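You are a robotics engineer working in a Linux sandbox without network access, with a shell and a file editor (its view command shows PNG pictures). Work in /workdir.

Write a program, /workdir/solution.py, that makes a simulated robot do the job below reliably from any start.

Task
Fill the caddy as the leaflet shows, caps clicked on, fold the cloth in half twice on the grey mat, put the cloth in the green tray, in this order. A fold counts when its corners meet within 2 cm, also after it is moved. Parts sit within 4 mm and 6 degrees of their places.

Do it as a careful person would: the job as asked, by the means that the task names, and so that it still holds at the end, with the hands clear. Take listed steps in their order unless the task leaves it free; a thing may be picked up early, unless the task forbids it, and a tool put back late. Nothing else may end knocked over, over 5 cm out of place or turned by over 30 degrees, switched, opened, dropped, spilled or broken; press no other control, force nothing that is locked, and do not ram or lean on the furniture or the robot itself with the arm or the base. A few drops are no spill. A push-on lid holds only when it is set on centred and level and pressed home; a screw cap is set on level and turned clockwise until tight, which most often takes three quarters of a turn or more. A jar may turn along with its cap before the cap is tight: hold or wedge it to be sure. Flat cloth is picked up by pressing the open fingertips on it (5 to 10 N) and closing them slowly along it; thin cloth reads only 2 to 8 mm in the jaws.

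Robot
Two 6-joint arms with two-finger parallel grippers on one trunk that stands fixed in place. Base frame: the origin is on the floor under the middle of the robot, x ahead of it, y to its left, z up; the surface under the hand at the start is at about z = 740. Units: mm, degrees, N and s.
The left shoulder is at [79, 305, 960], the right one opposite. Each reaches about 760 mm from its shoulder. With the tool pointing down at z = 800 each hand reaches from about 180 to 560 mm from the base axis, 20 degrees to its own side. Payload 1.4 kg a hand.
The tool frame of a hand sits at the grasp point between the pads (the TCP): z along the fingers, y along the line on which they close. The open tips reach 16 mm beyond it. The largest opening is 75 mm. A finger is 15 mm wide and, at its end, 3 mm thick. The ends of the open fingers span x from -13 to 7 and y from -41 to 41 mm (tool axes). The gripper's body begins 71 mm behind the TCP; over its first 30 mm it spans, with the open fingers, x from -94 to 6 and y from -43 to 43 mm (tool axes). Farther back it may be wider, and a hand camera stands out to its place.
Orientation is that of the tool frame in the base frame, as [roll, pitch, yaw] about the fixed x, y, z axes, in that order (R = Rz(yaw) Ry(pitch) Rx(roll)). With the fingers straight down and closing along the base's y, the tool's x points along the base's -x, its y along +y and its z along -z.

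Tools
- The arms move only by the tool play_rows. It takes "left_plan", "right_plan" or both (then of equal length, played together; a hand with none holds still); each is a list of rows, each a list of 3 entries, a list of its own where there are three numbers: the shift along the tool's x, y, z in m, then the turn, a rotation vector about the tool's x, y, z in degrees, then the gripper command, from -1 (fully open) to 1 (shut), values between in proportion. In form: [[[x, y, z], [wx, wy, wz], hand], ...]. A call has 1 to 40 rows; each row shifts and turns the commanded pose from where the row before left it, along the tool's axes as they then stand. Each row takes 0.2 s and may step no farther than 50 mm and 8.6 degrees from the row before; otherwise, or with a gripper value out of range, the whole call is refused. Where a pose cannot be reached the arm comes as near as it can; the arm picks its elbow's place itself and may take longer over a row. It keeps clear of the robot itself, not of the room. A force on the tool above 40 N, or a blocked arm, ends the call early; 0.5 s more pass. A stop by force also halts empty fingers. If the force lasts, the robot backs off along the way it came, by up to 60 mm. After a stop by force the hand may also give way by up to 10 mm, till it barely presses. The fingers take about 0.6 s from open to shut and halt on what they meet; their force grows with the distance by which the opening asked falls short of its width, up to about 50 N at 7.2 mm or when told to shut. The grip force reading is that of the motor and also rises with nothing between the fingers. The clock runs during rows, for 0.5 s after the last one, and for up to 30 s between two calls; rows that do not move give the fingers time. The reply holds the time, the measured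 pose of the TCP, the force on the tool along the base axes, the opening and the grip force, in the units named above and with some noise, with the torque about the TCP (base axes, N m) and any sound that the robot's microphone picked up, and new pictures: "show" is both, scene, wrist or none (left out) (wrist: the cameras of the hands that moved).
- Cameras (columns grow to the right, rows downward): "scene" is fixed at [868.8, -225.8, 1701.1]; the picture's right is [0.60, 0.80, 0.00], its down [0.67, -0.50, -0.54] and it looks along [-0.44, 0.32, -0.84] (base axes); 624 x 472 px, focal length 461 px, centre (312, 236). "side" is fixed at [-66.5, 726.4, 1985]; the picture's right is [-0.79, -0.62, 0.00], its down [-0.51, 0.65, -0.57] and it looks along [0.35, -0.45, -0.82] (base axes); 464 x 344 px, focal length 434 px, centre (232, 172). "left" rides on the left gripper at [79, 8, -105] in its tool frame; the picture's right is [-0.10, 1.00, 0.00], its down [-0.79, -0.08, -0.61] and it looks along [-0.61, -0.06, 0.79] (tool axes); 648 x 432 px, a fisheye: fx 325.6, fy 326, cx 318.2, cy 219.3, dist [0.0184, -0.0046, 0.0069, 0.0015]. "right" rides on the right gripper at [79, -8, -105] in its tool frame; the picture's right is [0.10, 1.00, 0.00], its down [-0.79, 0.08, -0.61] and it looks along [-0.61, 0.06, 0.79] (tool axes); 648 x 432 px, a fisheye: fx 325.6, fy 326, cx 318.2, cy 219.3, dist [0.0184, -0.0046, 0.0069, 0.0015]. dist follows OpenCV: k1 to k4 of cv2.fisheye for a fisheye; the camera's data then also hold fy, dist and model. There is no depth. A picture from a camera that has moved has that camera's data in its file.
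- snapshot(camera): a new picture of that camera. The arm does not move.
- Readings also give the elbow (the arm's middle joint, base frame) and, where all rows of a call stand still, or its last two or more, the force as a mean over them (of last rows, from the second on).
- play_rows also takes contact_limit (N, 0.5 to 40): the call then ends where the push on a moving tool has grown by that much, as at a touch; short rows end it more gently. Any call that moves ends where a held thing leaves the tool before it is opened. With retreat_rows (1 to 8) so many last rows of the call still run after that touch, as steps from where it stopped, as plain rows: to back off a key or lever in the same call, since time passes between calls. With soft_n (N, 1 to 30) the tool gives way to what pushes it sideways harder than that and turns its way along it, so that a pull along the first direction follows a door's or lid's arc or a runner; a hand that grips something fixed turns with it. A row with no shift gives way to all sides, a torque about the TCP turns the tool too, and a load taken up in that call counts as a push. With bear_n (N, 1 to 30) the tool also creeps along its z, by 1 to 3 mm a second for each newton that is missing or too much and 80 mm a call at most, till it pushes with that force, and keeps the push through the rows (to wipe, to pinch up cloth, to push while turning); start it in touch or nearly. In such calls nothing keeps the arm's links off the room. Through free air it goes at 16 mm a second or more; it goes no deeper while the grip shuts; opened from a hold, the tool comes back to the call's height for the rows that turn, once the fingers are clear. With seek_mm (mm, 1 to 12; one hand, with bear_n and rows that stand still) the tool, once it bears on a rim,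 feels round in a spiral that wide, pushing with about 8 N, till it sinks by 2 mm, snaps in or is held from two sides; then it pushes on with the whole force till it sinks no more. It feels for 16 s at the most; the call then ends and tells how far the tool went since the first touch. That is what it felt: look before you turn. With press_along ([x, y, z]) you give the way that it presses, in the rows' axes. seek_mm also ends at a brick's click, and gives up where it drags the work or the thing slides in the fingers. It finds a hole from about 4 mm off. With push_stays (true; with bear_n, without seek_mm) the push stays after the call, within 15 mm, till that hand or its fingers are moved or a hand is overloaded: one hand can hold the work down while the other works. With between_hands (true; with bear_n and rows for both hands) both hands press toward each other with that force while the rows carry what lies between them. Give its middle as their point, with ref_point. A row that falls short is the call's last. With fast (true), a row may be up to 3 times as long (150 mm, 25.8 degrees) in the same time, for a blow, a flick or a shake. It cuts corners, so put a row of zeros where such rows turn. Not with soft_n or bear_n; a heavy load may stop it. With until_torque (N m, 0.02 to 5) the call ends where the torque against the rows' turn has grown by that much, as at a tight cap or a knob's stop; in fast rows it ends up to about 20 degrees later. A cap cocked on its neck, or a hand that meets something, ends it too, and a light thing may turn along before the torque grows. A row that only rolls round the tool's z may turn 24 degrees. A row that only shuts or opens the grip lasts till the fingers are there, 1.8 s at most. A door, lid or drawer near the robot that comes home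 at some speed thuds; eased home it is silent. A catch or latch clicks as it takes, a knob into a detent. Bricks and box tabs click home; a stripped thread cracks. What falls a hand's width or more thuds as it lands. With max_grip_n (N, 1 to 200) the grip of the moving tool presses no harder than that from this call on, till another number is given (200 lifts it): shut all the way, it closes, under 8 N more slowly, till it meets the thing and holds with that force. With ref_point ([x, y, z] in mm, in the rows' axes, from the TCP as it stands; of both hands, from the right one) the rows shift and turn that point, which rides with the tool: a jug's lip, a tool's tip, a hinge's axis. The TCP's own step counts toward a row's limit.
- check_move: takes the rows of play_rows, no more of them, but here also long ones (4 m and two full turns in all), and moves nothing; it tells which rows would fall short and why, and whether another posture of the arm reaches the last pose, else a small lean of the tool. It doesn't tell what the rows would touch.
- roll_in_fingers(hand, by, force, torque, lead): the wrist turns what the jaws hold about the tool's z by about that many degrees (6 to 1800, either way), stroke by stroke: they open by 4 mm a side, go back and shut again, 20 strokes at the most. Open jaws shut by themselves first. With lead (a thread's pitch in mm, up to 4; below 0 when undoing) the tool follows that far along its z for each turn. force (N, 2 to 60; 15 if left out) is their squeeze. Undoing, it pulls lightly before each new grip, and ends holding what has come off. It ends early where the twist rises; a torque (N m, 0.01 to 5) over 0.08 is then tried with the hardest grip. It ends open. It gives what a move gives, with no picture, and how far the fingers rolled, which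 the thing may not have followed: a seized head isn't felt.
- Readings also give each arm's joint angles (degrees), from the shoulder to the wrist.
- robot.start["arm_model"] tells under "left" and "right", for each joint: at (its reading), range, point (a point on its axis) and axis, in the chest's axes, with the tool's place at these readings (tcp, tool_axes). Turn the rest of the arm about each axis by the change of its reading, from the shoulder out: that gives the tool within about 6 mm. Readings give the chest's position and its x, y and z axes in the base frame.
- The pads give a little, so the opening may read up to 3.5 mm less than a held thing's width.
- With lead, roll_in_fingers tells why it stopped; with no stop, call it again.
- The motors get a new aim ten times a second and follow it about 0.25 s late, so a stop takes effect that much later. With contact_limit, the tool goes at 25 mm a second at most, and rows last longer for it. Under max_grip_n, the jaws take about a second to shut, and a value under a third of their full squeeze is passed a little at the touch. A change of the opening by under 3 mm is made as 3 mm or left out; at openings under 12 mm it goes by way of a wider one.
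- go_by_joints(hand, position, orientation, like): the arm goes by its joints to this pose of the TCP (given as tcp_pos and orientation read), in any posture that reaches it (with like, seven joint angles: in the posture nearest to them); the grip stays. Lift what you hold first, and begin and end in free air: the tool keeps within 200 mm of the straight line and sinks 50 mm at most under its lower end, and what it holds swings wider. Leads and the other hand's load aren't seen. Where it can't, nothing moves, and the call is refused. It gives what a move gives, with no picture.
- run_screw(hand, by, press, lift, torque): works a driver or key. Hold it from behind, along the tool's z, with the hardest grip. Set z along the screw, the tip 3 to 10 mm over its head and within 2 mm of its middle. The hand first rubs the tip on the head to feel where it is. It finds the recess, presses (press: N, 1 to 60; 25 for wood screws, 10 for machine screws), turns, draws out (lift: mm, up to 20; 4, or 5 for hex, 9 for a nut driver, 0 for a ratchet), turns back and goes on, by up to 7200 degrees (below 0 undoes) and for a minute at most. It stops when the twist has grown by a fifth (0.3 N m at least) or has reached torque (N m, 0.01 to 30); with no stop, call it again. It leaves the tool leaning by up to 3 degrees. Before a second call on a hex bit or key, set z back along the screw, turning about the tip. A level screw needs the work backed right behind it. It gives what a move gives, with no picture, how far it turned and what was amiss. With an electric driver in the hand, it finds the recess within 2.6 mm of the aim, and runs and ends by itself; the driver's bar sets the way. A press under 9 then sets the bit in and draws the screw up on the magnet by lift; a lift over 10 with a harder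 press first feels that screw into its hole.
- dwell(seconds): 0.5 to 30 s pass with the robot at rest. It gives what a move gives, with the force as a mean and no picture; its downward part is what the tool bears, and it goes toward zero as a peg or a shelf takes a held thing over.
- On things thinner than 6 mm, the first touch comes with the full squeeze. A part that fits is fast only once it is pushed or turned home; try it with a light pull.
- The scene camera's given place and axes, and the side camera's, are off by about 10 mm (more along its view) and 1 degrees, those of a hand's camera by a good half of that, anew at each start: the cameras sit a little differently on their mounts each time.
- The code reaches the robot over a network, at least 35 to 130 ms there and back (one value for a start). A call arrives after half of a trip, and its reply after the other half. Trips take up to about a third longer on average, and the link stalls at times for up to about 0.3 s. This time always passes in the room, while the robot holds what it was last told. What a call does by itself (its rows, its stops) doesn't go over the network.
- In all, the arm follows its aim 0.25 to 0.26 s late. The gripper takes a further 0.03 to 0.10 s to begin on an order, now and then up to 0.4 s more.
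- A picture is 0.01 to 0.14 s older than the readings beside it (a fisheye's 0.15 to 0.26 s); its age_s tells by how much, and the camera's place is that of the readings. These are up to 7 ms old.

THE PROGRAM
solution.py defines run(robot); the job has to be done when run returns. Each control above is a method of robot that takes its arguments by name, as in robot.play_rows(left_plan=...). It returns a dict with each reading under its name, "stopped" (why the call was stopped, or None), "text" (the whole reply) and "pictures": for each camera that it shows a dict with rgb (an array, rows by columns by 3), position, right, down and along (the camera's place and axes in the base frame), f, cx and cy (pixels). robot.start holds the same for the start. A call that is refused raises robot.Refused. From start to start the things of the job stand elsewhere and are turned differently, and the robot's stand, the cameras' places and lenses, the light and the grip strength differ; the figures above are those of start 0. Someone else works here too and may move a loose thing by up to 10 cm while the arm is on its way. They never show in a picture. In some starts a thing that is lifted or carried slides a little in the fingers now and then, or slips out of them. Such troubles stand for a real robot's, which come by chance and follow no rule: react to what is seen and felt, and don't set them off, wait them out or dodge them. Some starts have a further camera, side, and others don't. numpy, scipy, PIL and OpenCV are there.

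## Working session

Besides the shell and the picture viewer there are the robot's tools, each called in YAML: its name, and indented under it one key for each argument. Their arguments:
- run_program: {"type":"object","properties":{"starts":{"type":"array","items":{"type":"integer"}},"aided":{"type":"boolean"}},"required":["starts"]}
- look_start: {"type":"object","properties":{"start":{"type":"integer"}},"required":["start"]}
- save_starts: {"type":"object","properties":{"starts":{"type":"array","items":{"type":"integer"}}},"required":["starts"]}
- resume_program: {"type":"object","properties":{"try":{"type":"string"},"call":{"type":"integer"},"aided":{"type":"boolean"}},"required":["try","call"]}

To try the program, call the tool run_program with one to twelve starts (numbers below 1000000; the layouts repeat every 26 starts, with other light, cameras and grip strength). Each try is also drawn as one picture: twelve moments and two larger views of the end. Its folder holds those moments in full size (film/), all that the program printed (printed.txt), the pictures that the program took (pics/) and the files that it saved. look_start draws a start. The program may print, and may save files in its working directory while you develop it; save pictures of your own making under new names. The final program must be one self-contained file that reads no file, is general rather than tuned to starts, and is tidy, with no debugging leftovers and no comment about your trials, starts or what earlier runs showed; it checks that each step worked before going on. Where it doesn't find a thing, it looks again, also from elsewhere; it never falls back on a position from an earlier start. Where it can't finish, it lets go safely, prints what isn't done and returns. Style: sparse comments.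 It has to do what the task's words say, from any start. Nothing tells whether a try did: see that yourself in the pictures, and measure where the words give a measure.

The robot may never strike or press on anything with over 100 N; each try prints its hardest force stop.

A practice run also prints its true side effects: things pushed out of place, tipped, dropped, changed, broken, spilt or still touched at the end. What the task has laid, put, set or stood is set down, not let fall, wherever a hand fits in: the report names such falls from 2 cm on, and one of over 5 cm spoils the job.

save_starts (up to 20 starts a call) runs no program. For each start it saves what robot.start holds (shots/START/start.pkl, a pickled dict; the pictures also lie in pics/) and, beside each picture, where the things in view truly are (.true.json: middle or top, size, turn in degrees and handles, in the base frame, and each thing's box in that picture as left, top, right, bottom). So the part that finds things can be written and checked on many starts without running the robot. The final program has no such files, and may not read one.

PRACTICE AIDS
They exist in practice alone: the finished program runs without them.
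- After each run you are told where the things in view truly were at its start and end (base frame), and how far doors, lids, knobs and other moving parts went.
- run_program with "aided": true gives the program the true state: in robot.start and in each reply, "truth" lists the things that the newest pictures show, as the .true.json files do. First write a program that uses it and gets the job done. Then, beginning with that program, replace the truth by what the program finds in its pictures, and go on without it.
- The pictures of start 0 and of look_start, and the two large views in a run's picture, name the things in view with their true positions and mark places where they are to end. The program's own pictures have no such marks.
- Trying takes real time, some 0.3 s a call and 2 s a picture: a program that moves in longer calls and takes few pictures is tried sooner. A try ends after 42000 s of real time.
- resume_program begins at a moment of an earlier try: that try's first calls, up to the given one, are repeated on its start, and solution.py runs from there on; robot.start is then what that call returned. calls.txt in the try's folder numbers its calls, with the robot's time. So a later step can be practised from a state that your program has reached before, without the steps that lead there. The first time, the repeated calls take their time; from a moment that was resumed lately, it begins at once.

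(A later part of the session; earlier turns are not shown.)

```bash
cd /workdir && cat >> t101.py <<'E'
print(np.c_[c.angles.round(),(c.x[22:].reshape(-1,6)*100).round(),np.bincount(c.shot)].astype(int))
print(np.sqrt(np.diag(np.linalg.inv(c.H)))[:22].round(2))
E
python3 t101.py 164_start1025 | tail -20; sed -n '/def look/,/return View/p' src/g_motion.py
```

```text
[468.   4. 742.] 1.5000000000000002 [-0.   0.6 -4.7 11.1  1.5  0.5 -2.4 -2.1  3.   0.2 -0.3  0.1  0.3  0.4 -0.8 -0.1] 187.5
[[ -20   -3  110   55   23  -42   -1    0   -7  -10   -3    7  102]
 [   2  -24  130   46    5  -51   -3    6   -4  -14   -3    1  157]
 [   4   11   87   80    8  -59   -7  -11  -20  -20    1    5   14]
 [  26   37   59   81  -21  -42    1    2    0   -2   10   12   75]
 [  57   32   80   78  -24   -7    2    0    5    6   -6   -5   72]
 [  36    7   99   62  -14   17   16    9  -10  -19    7  -14   64]
 [  17   19   89   62   24    1   11   -9  -13  -10    4   -4   79]
 [  27   39   58   73    0   31   -3    5    7    6    6   20  112]
 [  44   50   42   77  -22   66    3   12    5    2    5    6  164]
 [  32   47   39   80    7  102    6    5   27   41   20   17  112]
 [  59   30   70   72  -33  109   -4   15  -10  -19  -18  -23  230]
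 [  56    2  114   39  -25   86   11  -20    7   16  -10  -10  248]
 [  32    3  106   57    9   99    5    1   -8   -9   -2   -9   42]
 [  19  -12  127   40    0   39    8  -13   -3   -2   11   -6  199]
 [  -9    4  111   61   28   42   11  -10   -8   -4   10   -8  181]
 [  -6   30   59   81   21   63  -32   -2   -2    0  -13   11   58]
 [   2   49   45   78   26  -27  -33   14   36   46  -12   10  107]
 [ -31   -6  111   80   35 -100   10   -1   -2   -4   -5   -9   77]]
[0.01 0.07 0.15 0.15 0.03 0.48 0.24 1.02 0.43 0.05 0.05 0.48 0.21 0.23 0.32 0.32 0.35 0.33 0.93 0.05 0.05 0.04]
    def look(self, arm):
        reply = self.play({arm: [arm.order]}, show='wrist')
        return View(arm, reply['pictures'][arm.side]['rgb'])
```

```bash
cd /workdir && wc -l src/*.py && cat src/m_cloth.py
```

```text
   116 src/a_kin.py
   109 src/b_shapes.py
   130 src/c_arm.py
   178 src/d_view.py
   156 src/e_calib.py
   238 src/f_things.py
   146 src/g_motion.py
   105 src/h_survey.py
   193 src/i_plan.py
   326 src/j_hands.py
   157 src/k_caddy.py
   231 src/l_pinch.py
   387 src/m_cloth.py
    39 src/n_run.py
  2511 total
SIDE = 308.
HAND = {'left': 1, 'right': -1}
PEEL = [(-178, 80, 50, 40), (-130, 98, 52, 5), (-66, 68, 46, -35), (-20, 20, 26, -45)]
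WALL = Pose([-99.5, 0, 14])


class Folder(Pincher):
    """Folds the cloth and puts it into the tray."""

    def near_corners(self):
        """The left and the right corner of the edge that faces the robot."""
        views, (x, y, _) = [], self.mat.p
        for arm in self.arms * 3:
            views += self.tour(arm, self.on_mat(-80, 60 * HAND[arm.side]), 4)
            with suppress(Stuck):
                outline, cut = cloth_outline(views, Map(x - 260, x + 300, y - 320, y + 320, 2), MAT + 2)
                corners = corners_of(outline)
                left, right = map(level, np.roll(corners, -np.argmax(corners @ [-1, 1]), 0)[:2])
                if not cut.any() and abs(norm(left - right) - SIDE) < 25:
                    self.park(arm)
                    return {self.left: left, self.right: right}
        raise Stuck('the cloth was not found lying open')

    def draw_in(self, corners):
        """Slides the cloth till its left corner lies clear of the mat's rim and within easy reach; tells whether it had to."""
        corner, left = corners[self.left], unit(corners[self.left] - corners[self.right])
        x, y, _ = (self.mat.inv() * Pose(corner)).p
        beyond = norm((corner - SHOULDER['left'])[:2]) - 505
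        shift = self.on_mat(max(x, K('inx', -155)), max(y, min(y + beyond, 165))) - corner
        if norm(shift) < 20:
            return False
        spot = corner + K('iny', 130) * np.cross(left, UP) - 35 * left + THICK[1] * UP
        arm = min(self.arms, key=lambda arm: norm(spot - SHOULDER[arm.side]))
        self.pat(arm, spot, heading(0), K('inf', 3.5), shift)
        self.tell('drawn%.0f,%.0f' % tuple(shift[:2]), None, self.look(arm))  # dev
        self.park(arm)
        return True

    def holding(self, arm, spot, way, pitch=0., also=(), lean=0.):
        """The pose that brings the held cloth to a spot."""
        pose = lambda shifts: self.posture(arm, spot, way, arm.facing, range(-60, 61, 3), pitch, 10, shifts, range(-40, 41, 10), False, lean=lean)
        with suppress(Stuck):
            return pose(also)
        return pose(())

    def pick(self, arm, corner, edges, depth, layers, facings):
        """Looks at a corner, whose edges face two ways, and scoops it up; returns its place and whether it is held."""
        def place():
            options = []
            for twist, facing in product(range(-40, 41, 8), facings):
                with suppress(Stuck):
                    way = rot(2, twist) @ -unit(sum(edges))
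                    tool, width = self.astride(arm, corner, way, facing, depth, layers)
                    options.append((slant(tool) ** 2 + .7 * (layers * twist) ** 2 + 500 * (facing != facings[0]), facing, tool, way, width))
            if not options:
                raise Stuck('the cloth is out of reach')
            _, arm.facing, *stance = min(options, key=lambda option: option[0])
            return stance

        for aside in (0, 30, 0, -30, 0):
            tool, _, width = place()
            with suppress(Stuck):
                self.hover(arm, tool.shifted(abs(aside) * UP - aside * level(tool.R[:, 0], 0)), width)
            view = self.look(arm)
            seen = cloth_corner([view], corner, *edges, self.ground(corner) + 2 * layers - 1, 60)
            self.tell('end ' + arm.side, seen, view)  # dev
            if seen is not None:
                miss = seen - corner
                corner = seen if layers == 1 else corner + miss * min(.4, 4 / max(norm(miss), 1))
                if not aside and (layers > 1 or norm(miss) < 15):
                    break
        facings = [arm.facing]
        tool, way, width = place()
        if jaw(width) != arm.grip:
            self.grip(arm, width)
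        return corner, way, self.scoop(arm, tool, way, layers)

    def unroll(self, hinges, layers):
        """Sets the held pleats down, each at a spot and facing a way; the front finger lets go, and the rear one combs and presses them flat."""
        low, wide = 4 + 3 * layers, 42
        tools = {arm: self.holding(arm, spot + low * UP, way, also=[(norm(self.insets[arm]) + 6 + 4 * layers) * way], lean=K('lean', 6)) for arm, (spot, way) in hinges.items()}
        rears = {arm: TIP - [0, np.copysign(wide / 2, tools[arm].R[:, 1] @ way), 0] for arm, (_, way) in hinges.items()}

        def poses(short, *ups):
            return {arm: [(tools[arm] * Pose(TIP - rears[arm])).shifted(max(norm(self.insets[arm]) - short, 0) * way + up * UP) for up in ups]
                    for arm, (_, way) in hinges.items()}

        persist(self.carry, {arm: [tool] for arm, tool in tools.items()}, free=False)
        for arm, tool in tools.items():
            persist(self.settle, arm, (tool * Pose(TIP)).p, TIP, 1.5, 2)
        self.tell('laid%.0f' % slant(tool)); self.rear('laid', hinges)  # dev
        comb = K('comb', 1) if layers > 1 else -2
        persist(self.play, {arm: [arm.order] for arm in hinges}, [jaw(13)])
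        persist(self.carry, poses(np.inf, comb, comb), 6, wide)
        for arm, (tool,) in poses(np.inf, comb).items():
            self.settle(arm, (tool * Pose(rears[arm])).p, rears[arm], 1.5, 1)
        self.rear('open', hinges)  # dev
        for short in K('combs', (12,)) if layers > 1 else K('comb1', (19, 12)):
            self.carry(poses(short, comb, comb, 1 - low), 5, free=False)
            self.play({arm: np.linspace(arm.order, self.bearing_on(arm, -K('iron', 1.5) * UP, rears[arm]), 4)[1:] for arm in hinges})
            self.rear('iron', hinges)  # dev
            self.carry(poses(short, 3, 3), 5, free=False)
        for arm in hinges:
            self.rise(arm)
        self.rear('up', hinges, layers > 1)  # dev

    def facings(self, arm, edge):
        """The ways round in which a hand may take its corner to lay it at an edge."""
        hand = arm.facing = HAND[arm.side]
        with suppress(Stuck):
            if slant(self.holding(arm, (edge * Pose([0, hand * SIDE / 2, 7])).p, edge.R @ heading(45 * hand))) < 25:
                return -hand, hand
        return [-hand]

    def take_corners(self, corners, edge):
        """Each hand takes a near corner and they pull the edge between them taut."""
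        axes = rot(2, bearing(corners[self.left] - corners[self.right]) - 90)
        (ahead, left, _), insets = axes.T, {}
        for more in (0, 2, 4, 6, 12, 20):
            for arm in [arm for arm in self.arms if arm not in insets]:
                hand = HAND[arm.side]
                corners[arm], _, held = self.pick(arm, corners[arm], (-ahead, hand * left), K('h', 31) - hand + more, 1, self.facings(arm, edge))
                if held:
                    insets[arm] = level(arm.grasp - corners[arm], 0) @ axes
                else:
                    self.rise(arm)
            if len(insets) == 2:
                down = {arm: arm.tool() for arm in self.arms}
                with suppress(Slipped):
                    self.carry({arm: [down[arm].shifted(30 * UP + HAND[arm.side] * left * shift) for shift in (0, 12)] for arm in self.arms}, free=False)
                log('   insets', *[v[:2].round() for v in insets.values()], 'span %.0f' % ((self.tip(self.left) - self.tip(self.right)) @ left))  # dev
                insets = {arm: inset for arm, inset in insets.items() if arm.opening > HELD + .15}
                if len(insets) == 2:
                    self.insets, self.span = insets, norm(self.tip(self.left) - self.tip(self.right))
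                    return
                self.carry({arm: [down[arm].shifted((3 if arm in insets else 30) * UP)] for arm in self.arms})
        raise Stuck('a corner of the cloth could not be picked up')

    def site(self):
        """Where the cloth's far edge is to lie, and the arm that then best reaches both its ends."""
        options = []
        for arm, x, y, yaw in product(self.arms, (15, 0, -15, -30), (-8, 7, 22), (0, -10, 10)):
            edge = self.mat * flat(x, y, 0, yaw)
            left, right = edge.carry(np.array([[0, SIDE / 2, 0], [0, -SIDE / 2, 0]]))
            tilt = lambda arm, spot, yaw, facing, *leans: slant(self.posture(arm, spot, edge.R @ heading(yaw), facing, *leans, width=60, twists=(-15, 0, 15)))
            cost = (x / 6) ** 4 + .3 * (y - 7) ** 2 + 2 * yaw ** 2 + 4 * max(445 - min(left[0], right[0]), 0) ** 2 + .7 * max(right[0] - 520, 0) ** 2
            with suppress(Stuck):
                if all(cost < option[0] for option in options):
                    tilts = np.array([tilt(self.left, left + 20 * heading(60), 45, -1), 2.5 * tilt(arm, left, -135, 1, [0]), tilt(arm, right, -45, 1)])
                    options.append((cost + tilts @ tilts, edge, arm))
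        return min(options, key=lambda option: option[0], default=(0, self.mat, self.left))[1:]

    def far_corners(self, corners, radius):
        left = unit(corners[self.left] - corners[self.right])
        for arm in self.arms:
            view = self.look(arm)
            seen = cloth_corner([view], corners[arm], np.cross(left, UP), HAND[arm.side] * left, MAT + 1, radius)
            self.tell('far ' + arm.side, seen, view)  # dev
            corners[arm] = corners[arm] if seen is None else seen
        log('  at', *(self.mat.inv().carry(np.array(list(corners.values())))[:, :2].round()))  # dev
        return Pose(sum(corners.values()) / 2, rot(2, bearing(corners[self.left] - corners[self.right]) - 90))

    def stretched(self, edge, back, up, yaw):
        """Where each hand holds its corner, and the way it faces, so far back and up from where the held edge is to lie."""
        return {arm: ((edge * Pose([-back - self.insets[arm][0], HAND[arm.side] * self.span / 2 - K('bias', 3), up])).p,
                      edge.R @ heading(HAND[arm.side] * yaw)) for arm in self.arms}

    def spread(self, edge, *vias):
        self.carry({arm: [self.holding(arm, *self.stretched(edge, *via)[arm]) for via in vias] for arm in self.arms}, 12, free=False)

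    def fold_once(self):
        """Both hands take the near corners, draw the cloth to the near part of the mat and lay them on the far ones."""
        self.fixtures[0] = box(-2000, 2000, -2000, 2000, 0, TABLE + 22)
        goal, self.peeler = self.site()
        log('   site', (self.mat.inv() * goal).p[:2], round(bearing(goal.R[:, 0])), self.peeler.side)  # dev
        corners = self.near_corners()
        self.take_corners(self.near_corners() if self.draw_in(corners) else corners, goal)
        goal = goal * flat(-5, 6, 0, 5)
        corners = {arm: (goal * Pose([20, HAND[arm.side] * SIDE / 2, 0])).p for arm in self.arms}
        self.spread(goal, (50, 235, 0))
        miss = (goal.inv() * self.far_corners(corners, 70)).p
        self.spread(goal * flat(-np.clip(miss[0], 10, 70), -np.clip(miss[1], -30, 30), 0), (50, 235, 0), (105, 165, 0))
        self.spread(self.far_corners(corners, 70), (135, 130, 10), (65, 62, 32))
        edge = self.far_corners(corners, 40)
        self.spread(edge, (20, 22, 45))
        self.unroll(self.stretched(edge, K('short', 4), 0, 45), 1)
        self.ends = corners
        self.tell('opened')  # dev
        ahead, left, _ = edge.R.T
        self.even_up(self.right, corners[self.right], (ahead, -left), 3, 6.5, 1, np.outer(left, left))
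        self.excess = np.clip(self.even_up(self.peeler, corners[self.left], (ahead, left), K('in1', 11), K('close1', 8), 1), 0, 8)

    def fold_again(self):
        """One hand peels the left end over: first toward the crease, which flips the end, then out to the right corners."""
        arm, corner, target = self.peeler, self.ends[self.left], self.ends[self.right]
        across = unit(target - corner)
        ahead = np.cross(UP, across)
        self.park(self.other(arm))
        for depth in K('deep', (35, 39, 46)):
            corner, way, held = self.pick(arm, corner, (ahead, -across), depth, 2, [1])
            down = arm.tool()
            persist(self.carry, {arm: [down.shifted(22 * UP + 5 * way), self.holding(arm, level(arm.grasp + 42 * way, MAT + 38), way)]}, 12)
            view = self.look(arm)
            self.tell('raised', None, view)  # dev
            if held and not self.left_behind(view, corner + 25 * way, way):
                break
            persist(self.carry, {arm: [down.shifted(22 * UP + 9 * way), down.shifted(2 * UP + 6 * way)]}, 8, free=False)
            persist(self.carry, {arm: [down.shifted(4 * UP + way * (6 - depth / 2))]}, 5, depth)
            self.rise(arm)
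            self.excess = min(self.excess + 4, 8)
        else:
            raise Stuck('the two left corners could not be picked up')
        inset = self.insets[arm] = level(arm.grasp - corner, 0)
        out = unit(ahead + across)
        hinge = target + (inset @ ahead + K('hx', -2)) * ahead - (inset @ across - K('hy', 0)) * across
        hinge -= out * (self.excess + np.interp(slant(self.holding(arm, hinge + 10 * UP, out)), [5, 15, 45], K('hu', [4, 8, 15])))
        log('   inset %.0f %.0f excess %.0f' % (inset @ ahead, inset @ across, self.excess))  # dev
        self.carry({arm: [self.holding(arm, hinge + on * across - back * ahead + up * UP, rot(2, -yaw) @ across) for on, back, up, yaw in K('peel', PEEL)]}, K('step', 12))
        self.unroll({arm: (hinge, out)}, 2)
        self.even_up(self.right, target, (ahead, across), K('in2', -1) + self.excess / 2, K('close', 6), 3)
        self.stack = target, (ahead, across)

    def even_up(self, arm, corner, edges, inset, leeway, below, ways=np.eye(3)):
        """Slides the top layer till its tip lies so far inside the corner of the layers below; returns how much farther out it stays."""
        out, shift = unit(sum(edges)), 0 * UP
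        self.park(self.other(arm))
        with suppress(Stuck):
            for tries_left in range(K('slides', 1) + below, -1, -1):
                view = self.watch(arm, corner - 15 * out)
                outmost, top = cloth_corner([view], corner, *edges, corner[2] + 3), top_corner(view, corner, out, 14 + 6 * below)
                self.tell('above', None, view); C = self.corners(); lo, hi = (2, 3) if norm(C[0] - C[1]) < 150 else (3, 0) if norm(C[3] - corner) < 100 else (2, 1)  # dev
                uv = lambda p: None if p is None else (np.array([out, np.cross(UP, out)]) @ (p - C[lo])).round()  # dev
                log('    c%d%d' % (lo, hi), uv(corner), 'outmost', uv(outmost), 'top', uv(top), uv(C[hi])); top = level(C[hi], corner[2]) if K('truth', 0) else top  # dev
                outmost = corner if outmost is None else level(outmost, corner[2])
                if below == 1 and max(edges @ (outmost - corner)) > 3.5:
                    top = outmost
                if top is None:
                    break
                spare = max((outmost - corner) @ out - 6, 0) * (norm(outmost - top) > 8)
                shift = ways @ (corner + np.clip((top - corner) @ out, -inset - spare, -inset) * out - top)
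                if norm(shift) < leeway or not tries_left:
                    break
                self.pat(arm, top - 28 * out + 4 * UP, out, K('fs', 1.), shift * min(1, 18 / norm(shift)))
        return -shift @ out

    def left_behind(self, view, corner, inward, share=.5):
        """Tells whether a picture still shows cloth where a corner lay."""
        spots = corner + np.concatenate([depth * rot(2, np.arange(-30, 31, 10)) @ unit(inward) for depth in (12, 15, 18)])
        log('   blue %.2f' % blueness(view, spots), view.sees(spots).sum())  # dev
        return blueness(view, spots) > share

    def tray_place(self):
        return flat(*self.tray.pose.p[:2], TABLE, (bearing(self.tray.pose.R[:, 0]) + 45) % 90 - 45)

    def tray_grip(self, place, goal):
        """The poses in which the right hand holds the tray's near wall before and after it has slid, and turned as far as may be."""
        arm, options, shift = self.right, [], goal.p - place.p
        for facing in (1, -1):
            with suppress(Stuck):
                tool = self.posture(arm, (place * WALL).p, place.R[:, 0], facing, also=[40 * UP, 1.1 * shift, shift + 40 * UP], width=26, skip=[self.tray])
                for part in (1, .5, 0):
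                    end = Pose(goal.p, rot(2, part * bearing(goal.R[:, 0] @ place.R)) @ place.R) * place.inv() * tool
                    options += [(slant(tool) - 60 * part - 5 * facing, tool, end)] * bool(slack(arm.joints(end)) > 2)
        if not options:
            raise Stuck('the tray is out of reach')
        return min(options, key=lambda option: option[0])[1:]

    def shift_tray(self, goal):
        arm = self.right
        for attempt in range(5):
            self.park(self.left)
            place = self.tray_place()
            if norm(goal.p - place.p) < 22 + 2 * attempt and abs(bearing(goal.R[:, 0] @ place.R)) < 11 + 3 * attempt:
                return
            tool, end = self.tray_grip(place, goal)
            self.grip(arm, 26)
            self.travel(arm, arm.joints(tool * Pose(-35 * UP)))
            self.settle(arm, (tool * Pose(TIP - 30 * UP)).p, TIP, 2)
            with suppress(Halted):
                self.glide(arm, tool, 10)
                self.grip(arm, 0, 6, max_grip_n=12)
                self.glide(arm, end, 8, False)
            self.tray.pose = (end * tool.inv() * self.tray.pose).shifted(level(self.tip(arm) - (end * Pose(TIP)).p, 0))
            self.grip(arm, 26)
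            self.glide(arm, arm.tool() * Pose(-40 * UP))
            self.find(self.tray)
            log('   tray tilt %.0f' % slant(tool), (self.tray_place().p - goal.p)[:2].round(), '%.0f -> %.0f (%.0f)' % tuple(bearing(p.R[:, 0]) for p in (place, self.tray_place(), goal)))  # dev
        raise Stuck('the tray could not be slid along')

    def dock(self, corner):
        """A place for the tray beside the mat, within reach and with its diagonal toward the pack."""
        y = self.on_mat(0, -322)[1]
        easy, utmost = SHOULDER['right'][0] + np.sqrt(np.square([490, 512]) - (y - SHOULDER['right'][1]) ** 2)
        x = np.clip(self.tray.pose.p[0], min(corner[0] + 70, easy), np.clip(corner[0] + 70, easy, utmost))
        return flat(x, y, TABLE, np.clip(.4 * (bearing([x, y] - corner[:2]) + 45), -14, 0))

    def trailing(self, spot, way, vias):
        """Poses, so far back and up from a spot, in which the right hand holds the corners along the slope of the pack behind them."""
        return [self.holding(self.right, spot - back * way + up * UP, np.cross(UP, way), pitch=K('pitch', 27) + up * K('slope', .25)) for back, up in vias]

    def all_lifted(self, corner, edges):
        """The left camera looks under the lifted corners for one that has stayed."""
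        out, stayed = unit(sum(edges)), False
        with suppress(Stuck):
            view = self.watch(self.left, corner, 80 * edges[0] - 330 * edges[1] + 250 * UP)
            self.tell('lifted', None, view)  # dev
            stayed = self.left_behind(view, corner - 3 * out, rot(2, -12) @ -out, .8)
        self.park(self.left)
        return not stayed

    def nip(self, corner, edges):
        """The right hand takes the very tips of the corners between its fingers, which twists them but leaves no crease."""
        arm, out = self.right, unit(sum(edges))
        arm.facing = -1
        grip = lambda spot, width: self.posture(arm, spot, np.cross(UP, out), -1, [0], K('pitch', 27), width, [40 * UP], (0, -8, 8, -16, 16))
        for depth, force in zip(K('d', (6, 9, 12, 16)), K('fn', (3.5, 6, 8, 8))):
            self.hover(arm, grip(corner - depth * out, 70), 70)
            view = self.look(arm)
            outmost = cloth_corner([view], corner, *edges, MAT + 5)
            self.tell('stack', [corner] + [outmost] * (outmost is not None), view)  # dev
            outmost = corner if outmost is None else outmost
            spot = corner - depth * out
            width = np.clip(26 + 2.83 * max(edges @ (outmost - spot)), 50, 72)
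            self.grip(arm, width)
            if self.straddle(arm, grip(spot, width), force):
                self.tell('gripped')  # dev
                down, lift = arm.tool(), self.trailing(level(self.tip(arm)), out, K('lift', [(0, 20), (6, 45), (20, 70)]))
                with suppress(Slipped):
                    self.carry({arm: lift}, 8)
                    if arm.opening > HELD and self.all_lifted(corner, edges):
                        return
                    self.carry({arm: lift[::-1] + [down.shifted(2 * UP)]}, 8, free=False)
            self.carry({arm: [arm.tool()] * 4}, 5, 45)
            self.rise(arm)
        raise Stuck('the corners of the pack could not be picked up')

    def tow(self):
        """Draws the pack low over the rim into the tray, so that the upper layers ride along, and lets go."""
        arm, start, tray = self.right, level(self.tip(self.right), TABLE + 4), self.tray_place()
        way = tray.R @ heading(-45)
        skew = bearing(tray.p + 112 * way - start) - bearing(way)
        spot = level(tray.p + K('corner', 110) * rot(2, np.clip(skew / 4, -3, 3)) @ way, TABLE + 4)
        last, high = rot(2, -skew / 3) @ way, K('high', 75)
        first = spot - 105 * last - start
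        log('   drape skew %.0f' % skew, 'tilt %.0f' % slant(self.trailing(spot, way, [(0, 7)])[0]))  # dev
        self.carry({arm: self.trailing(start, unit(first), [(-25, high), (20 - norm(first), high)])
                    + self.trailing(spot, last, [(85, high - 15), (30, 35)]) + self.trailing(spot, way, [(0, K('drop', 7))])}, 12)
        self.turned = rot(2, bearing(way) + skew / 4 + 45)  # dev
        self.tell('down')  # dev
        self.grip(arm, 28)
        spot = level(self.tip(arm), TABLE + 4)
        self.carry({arm: self.trailing(spot, way, [(0, 22), (0, 57)])})
        self.tell('freed')  # dev
        return spot, way

    def flatten(self, corner, out):
        """Pats the corners down if they stand up, which shows from a slant, and evens them up."""
        edges = rot(2, np.array([45, -45])) @ out
        for back in K('pats', (20, 12)):
            views = [self.watch(self.right, corner, offset) for offset in (170 * (UP - out), 200 * UP)]
            tips = [cloth_corner([view], corner + 20 * out, *edges, corner[2], 70) for view in views]
            self.tell('aslant', None, views[0])  # dev
            if tips[1] is None:
                return
            tips[0] = corner + 60 * out if tips[0] is None else tips[0]
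            slopes = [(tip - view.pose.p) @ out / (view.pose.p - corner)[2] for tip, view in zip(tips, views)]
            height = (tips[1] - tips[0]) @ out / (slopes[1] - slopes[0])
            log('    height %.0f' % height, (self.corners()[[2, 1, 0, 3], 2] - corner[2]).round())  # dev
            if height < K('stand', 17):
                self.even_up(self.right, level(tips[1], corner[2]), edges, K('in3', 6), K('close3', 11), 3)
                return
            self.pat(self.right, corner - back * out + 3 * UP, out)
            self.tell('patted')  # dev

    def stow(self):
        """The right hand draws the tray within reach, tows the pack into it and slides it back."""
        corner, edges = self.stack
        self.find(self.tray)
        home = self.tray_place()
        self.shift_tray(self.dock(corner))
        self.nip(corner, edges)
        corner, out = self.tow()
        with suppress(Stuck):
            self.flatten(corner, out)
        self.shift_tray(home)
        if blueness(self.find(self.tray), self.tray.pose.carry(circle(0, 0, 8, 45))) < .8:
            raise Stuck('the cloth does not lie in the tray')
```

```bash
cd /workdir && cat src/k_caddy.py src/n_run.py
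```

```text
class Filler(Hands):
    """Fills the caddy: markers, then caps, then eraser and bottle."""

    def sequence(self):
        far = lambda thing: -norm((self.caddy.pose * Pose(HOLES[thing.colour])).p - SHOULDER['left'])
        return sorted(self.markers, key=far) + sorted(self.caps, key=far) + [self.eraser, self.bottle]

    @contextmanager
    def foreseen(self, things):
        """The table as it will be when these things are in their seats; their present places count as taken."""
        poses, fixtures = [thing.pose for thing in things], self.fixtures
        self.fixtures = fixtures + [solid for thing in things for solid in thing.solids()]
        for thing in things:
            thing.pose = self.seat(thing).poses()[0]
        try:
            yield
        finally:
            self.fixtures = fixtures
            for thing, pose in zip(things, poses):
                thing.pose = pose

    def taking(self, thing):
        return min([(options.cost[:, 0] + options.holds.cost).min() for options in self.takes(thing)] + [HOPELESS])

    def seating(self, thing):
        with self.foreseen(self.markers + self.caps):
            holds = HOLDS[thing.shape]
            return min((self.leaves(self.left, thing, self.seat(thing), holds).cost.min(1) + holds.cost).min(), HOPELESS)

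    def better_stands(self, home):
        """Better places for the empty caddy, close to its own, if it bars a thing or a seat; otherwise None."""
        tests = [(self.taking, thing) for thing in self.sequence() if thing.pose] + [(self.seating, self.eraser)]
        tests = [(test, thing) for test, thing in tests if test(thing) > 38]
        if not tests:
            return None
        solids, stand = self.fixtures[1:] + self.scenery([self.caddy]), self.caddy.pose
        present, better = sum(test(thing) for test, thing in tests), []
        for shift, yaw in product([0 * UP] + [30 * heading(way) for way in range(0, 360, 60)], (0, -20, 20)):
            self.caddy.pose = home.shifted(shift) * flat(0, 0, 0, yaw)
            balls = carry_balls(self.caddy.pose, CADDY.balls)
            if gap(solids, balls) > 6 and (carry_balls(self.mat.inv(), balls)[:, 1] - balls[:, 3]).min() > MAT_HALF - 15:
                cost = norm(shift) / 8 + abs(yaw) / 5 + sum(test(thing) for test, thing in tests)
                better += [(self.caddy.pose, cost)] * bool(cost < present - 10)
        self.caddy.pose = stand
        log('stand', [thing.name for _, thing in tests], round(present), np.array([cost for _, cost in better]))  # dev
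        return Seat(None, [pose for pose, _ in better], 0, np.array([cost for _, cost in better])) if better else None

    def clearing_ahead(self, thing):
        """A place for a thing that the markers, once they stand, would bar; otherwise None."""
        now, sequence = self.taking(thing), self.sequence()
        with self.foreseen(sequence[:sequence.index(thing)]):
            return self.clearings(thing, self.seat(thing)) if self.taking(thing) > max(now + 4, 18) else None

    def spot(self, thing):
        view = self.find(thing)
        if thing.shape is CAP:
            self.face_cap(thing, view)

    def rescue(self):
        """After a step that failed: lifts the hands clear, and puts down what they still hold."""
        for arm in self.arms:
            for attempt in range(3):
                with suppress(Stuck):
                    thing = arm.held
                    if thing:
                        self.grip(arm, 0, 2)
                    if thing and arm.opening < 9:
                        thing.pose, arm.held = arm.tool() * arm.hold, None
                        thing.pose.p[2] = TABLE + 10
                    if arm.tool().p[2] < TABLE + 190:
                        self.glide(arm, arm.tool().shifted(40 * UP), 10)
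                    if arm.held:
                        self.put(arm, self.clearings(thing, self.seat(thing) if thing.shape in RESTS else None))
                    break

    def bring(self, thing, where):
        """Moves a thing that is in the way to the place that a function names, if it names one."""
        for attempt in range(3):
            try:
                if not (thing.pose and where()):
                    return
                log('BRING', thing.name, self.robot.n)  # dev
                self.spot(thing)
                seat = where()
                stance = seat and self.choose(thing, self.takes(thing), seat)[1]
                if stance:
                    self.take(thing, stance)
                    self.put(stance.arm, seat)
                    self.find(thing)
                return
            except Stuck as trouble:
                log('   STUCK', trouble, self.robot.n)  # dev
                self.rescue()

    def sits(self, thing, view):
        """Tells whether a picture shows a thing in its seat; notes its pose if it has stuck at a slant."""
        seats = self.seat(thing).poses()[::6]
        seats = seats * flat(0, 0, 0, 180 * (thing.pose.R[:, 0] @ seats.R[0, :, 0] < 0))
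        measure = lambda seat: fit(thing.shape, seat, [view], [3, 3, 3, 3, 3, 3], (10, 6, 3, 2), self.blockers(thing, view), about=thing.middle())
        pose, score = measure(seat := seats[0])
        if thing.shape is ERASER and score < .72:
            pose, score = max(map(measure, seats), key=lambda found: found[1])
            thing.pose = pose if score > .72 else thing.pose
        miss, tilt = (pose * Pose(thing.shape.middle)).p - (seat * Pose(thing.shape.middle)).p, np.degrees(norm(pose.R[:2, 2]))
        self.note('seated? %s tilt %.1f' % (miss, tilt), thing, pose, score)  # dev
        near = norm(miss[:2]) < 6.5 and -6 < miss[2] < 0 if thing.shape is CAP else norm(miss) < 4.5
        return score > .45 and tilt < 4.5 and near

    def seated(self, thing):
        views = []
        for _ in range(3):
            views.append(self.gaze(thing.middle(), 190., [thing], UP, unlike=views))
            self.crop(views[-1], thing.middle(), 'check')  # dev
            if not self.refit(self.caddy, views[-1], least=.4, hidden_counts=True):
                self.find(self.caddy)
            elif self.sits(thing, views[-1]):
                return True
        return False

    def place(self, thing):
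        for attempt in range(9):
            log(thing.name, attempt, self.robot.n)  # dev
            try:
                if thing.clicked or thing.base and self.seated(thing):
                    return
                if any(arm.held for arm in self.arms):
                    raise Stuck('a hand is not free')
                self.spot(thing)
                goal = self.seat(thing)
                stance, seat = self.plan(thing, goal)
                log('   take', self.desc(stance), 'cost %.0f' % self.plan_cost, seat is goal)  # dev
                self.take(thing, stance)
                self.put(stance.arm, seat)
            except Stuck as trouble:
                log('   STUCK', trouble, self.robot.n)  # dev
                thing.failures += 1 + 2 * isinstance(trouble, Lost)
                self.rescue()
                if thing.failures > 5:
                    break
        raise Stuck(f'the {thing.name} is not in its place')

    def make_room(self):
        """Sees to it that all things stay within reach while the caddy fills; twice, as one may be moved meanwhile."""
        for thing in [thing for thing in self.sequence() if not thing.pose]:
            with suppress(Stuck):
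                self.find(thing)
        self.find(self.caddy)
        for home in [self.caddy.pose] * 2:
            self.bring(self.caddy, lambda: self.better_stands(home))
            for thing in self.caps + [self.eraser, self.bottle]:
                self.bring(thing, lambda: self.clearing_ahead(thing))

    def fill(self):
        self.make_room()
        for thing in self.sequence() + [self.eraser]:
            self.place(thing)
            self.mark(thing.name)  # dev
class Job(Folder):
    def survey(self):
        self.calibrate()
        self.furnish()

    def clear_off(self):
        for arm in self.arms:
            with suppress(Stuck):
                self.park(arm)
        self.park(self.left)

    def give_up(self):
        """Sets down whatever the hands hold, and takes them away."""
        self.rescue()
        arms = [arm for arm in self.arms if not arm.held and HELD < arm.opening < 9]
        with suppress(Stuck):
            if arms:
                self.carry({arm: [arm.tool().shifted((MAT + 35 - self.tip(arm)[2]) * UP)] for arm in arms})
        for arm in arms:
            with suppress(Stuck):
                self.grip(arm, 40)
                self.rise(arm)
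        with suppress(Stuck):
            self.clear_off()


def run(robot):
    job = Job(robot)
    steps = {'finding the things': job.survey, 'filling the caddy': job.fill, 'the first fold': job.fold_once,
             'the second fold': job.fold_again, 'putting the cloth into the tray': job.stow}
    for k, step in enumerate(steps.values()):
        try:
            step()
            job.clear_off()
        except Stuck as trouble:
            job.give_up()
            print(f'Stopped, as {trouble}. Not done: ' + ', '.join(list(steps)[k:]))
            return
    print('Done')
```

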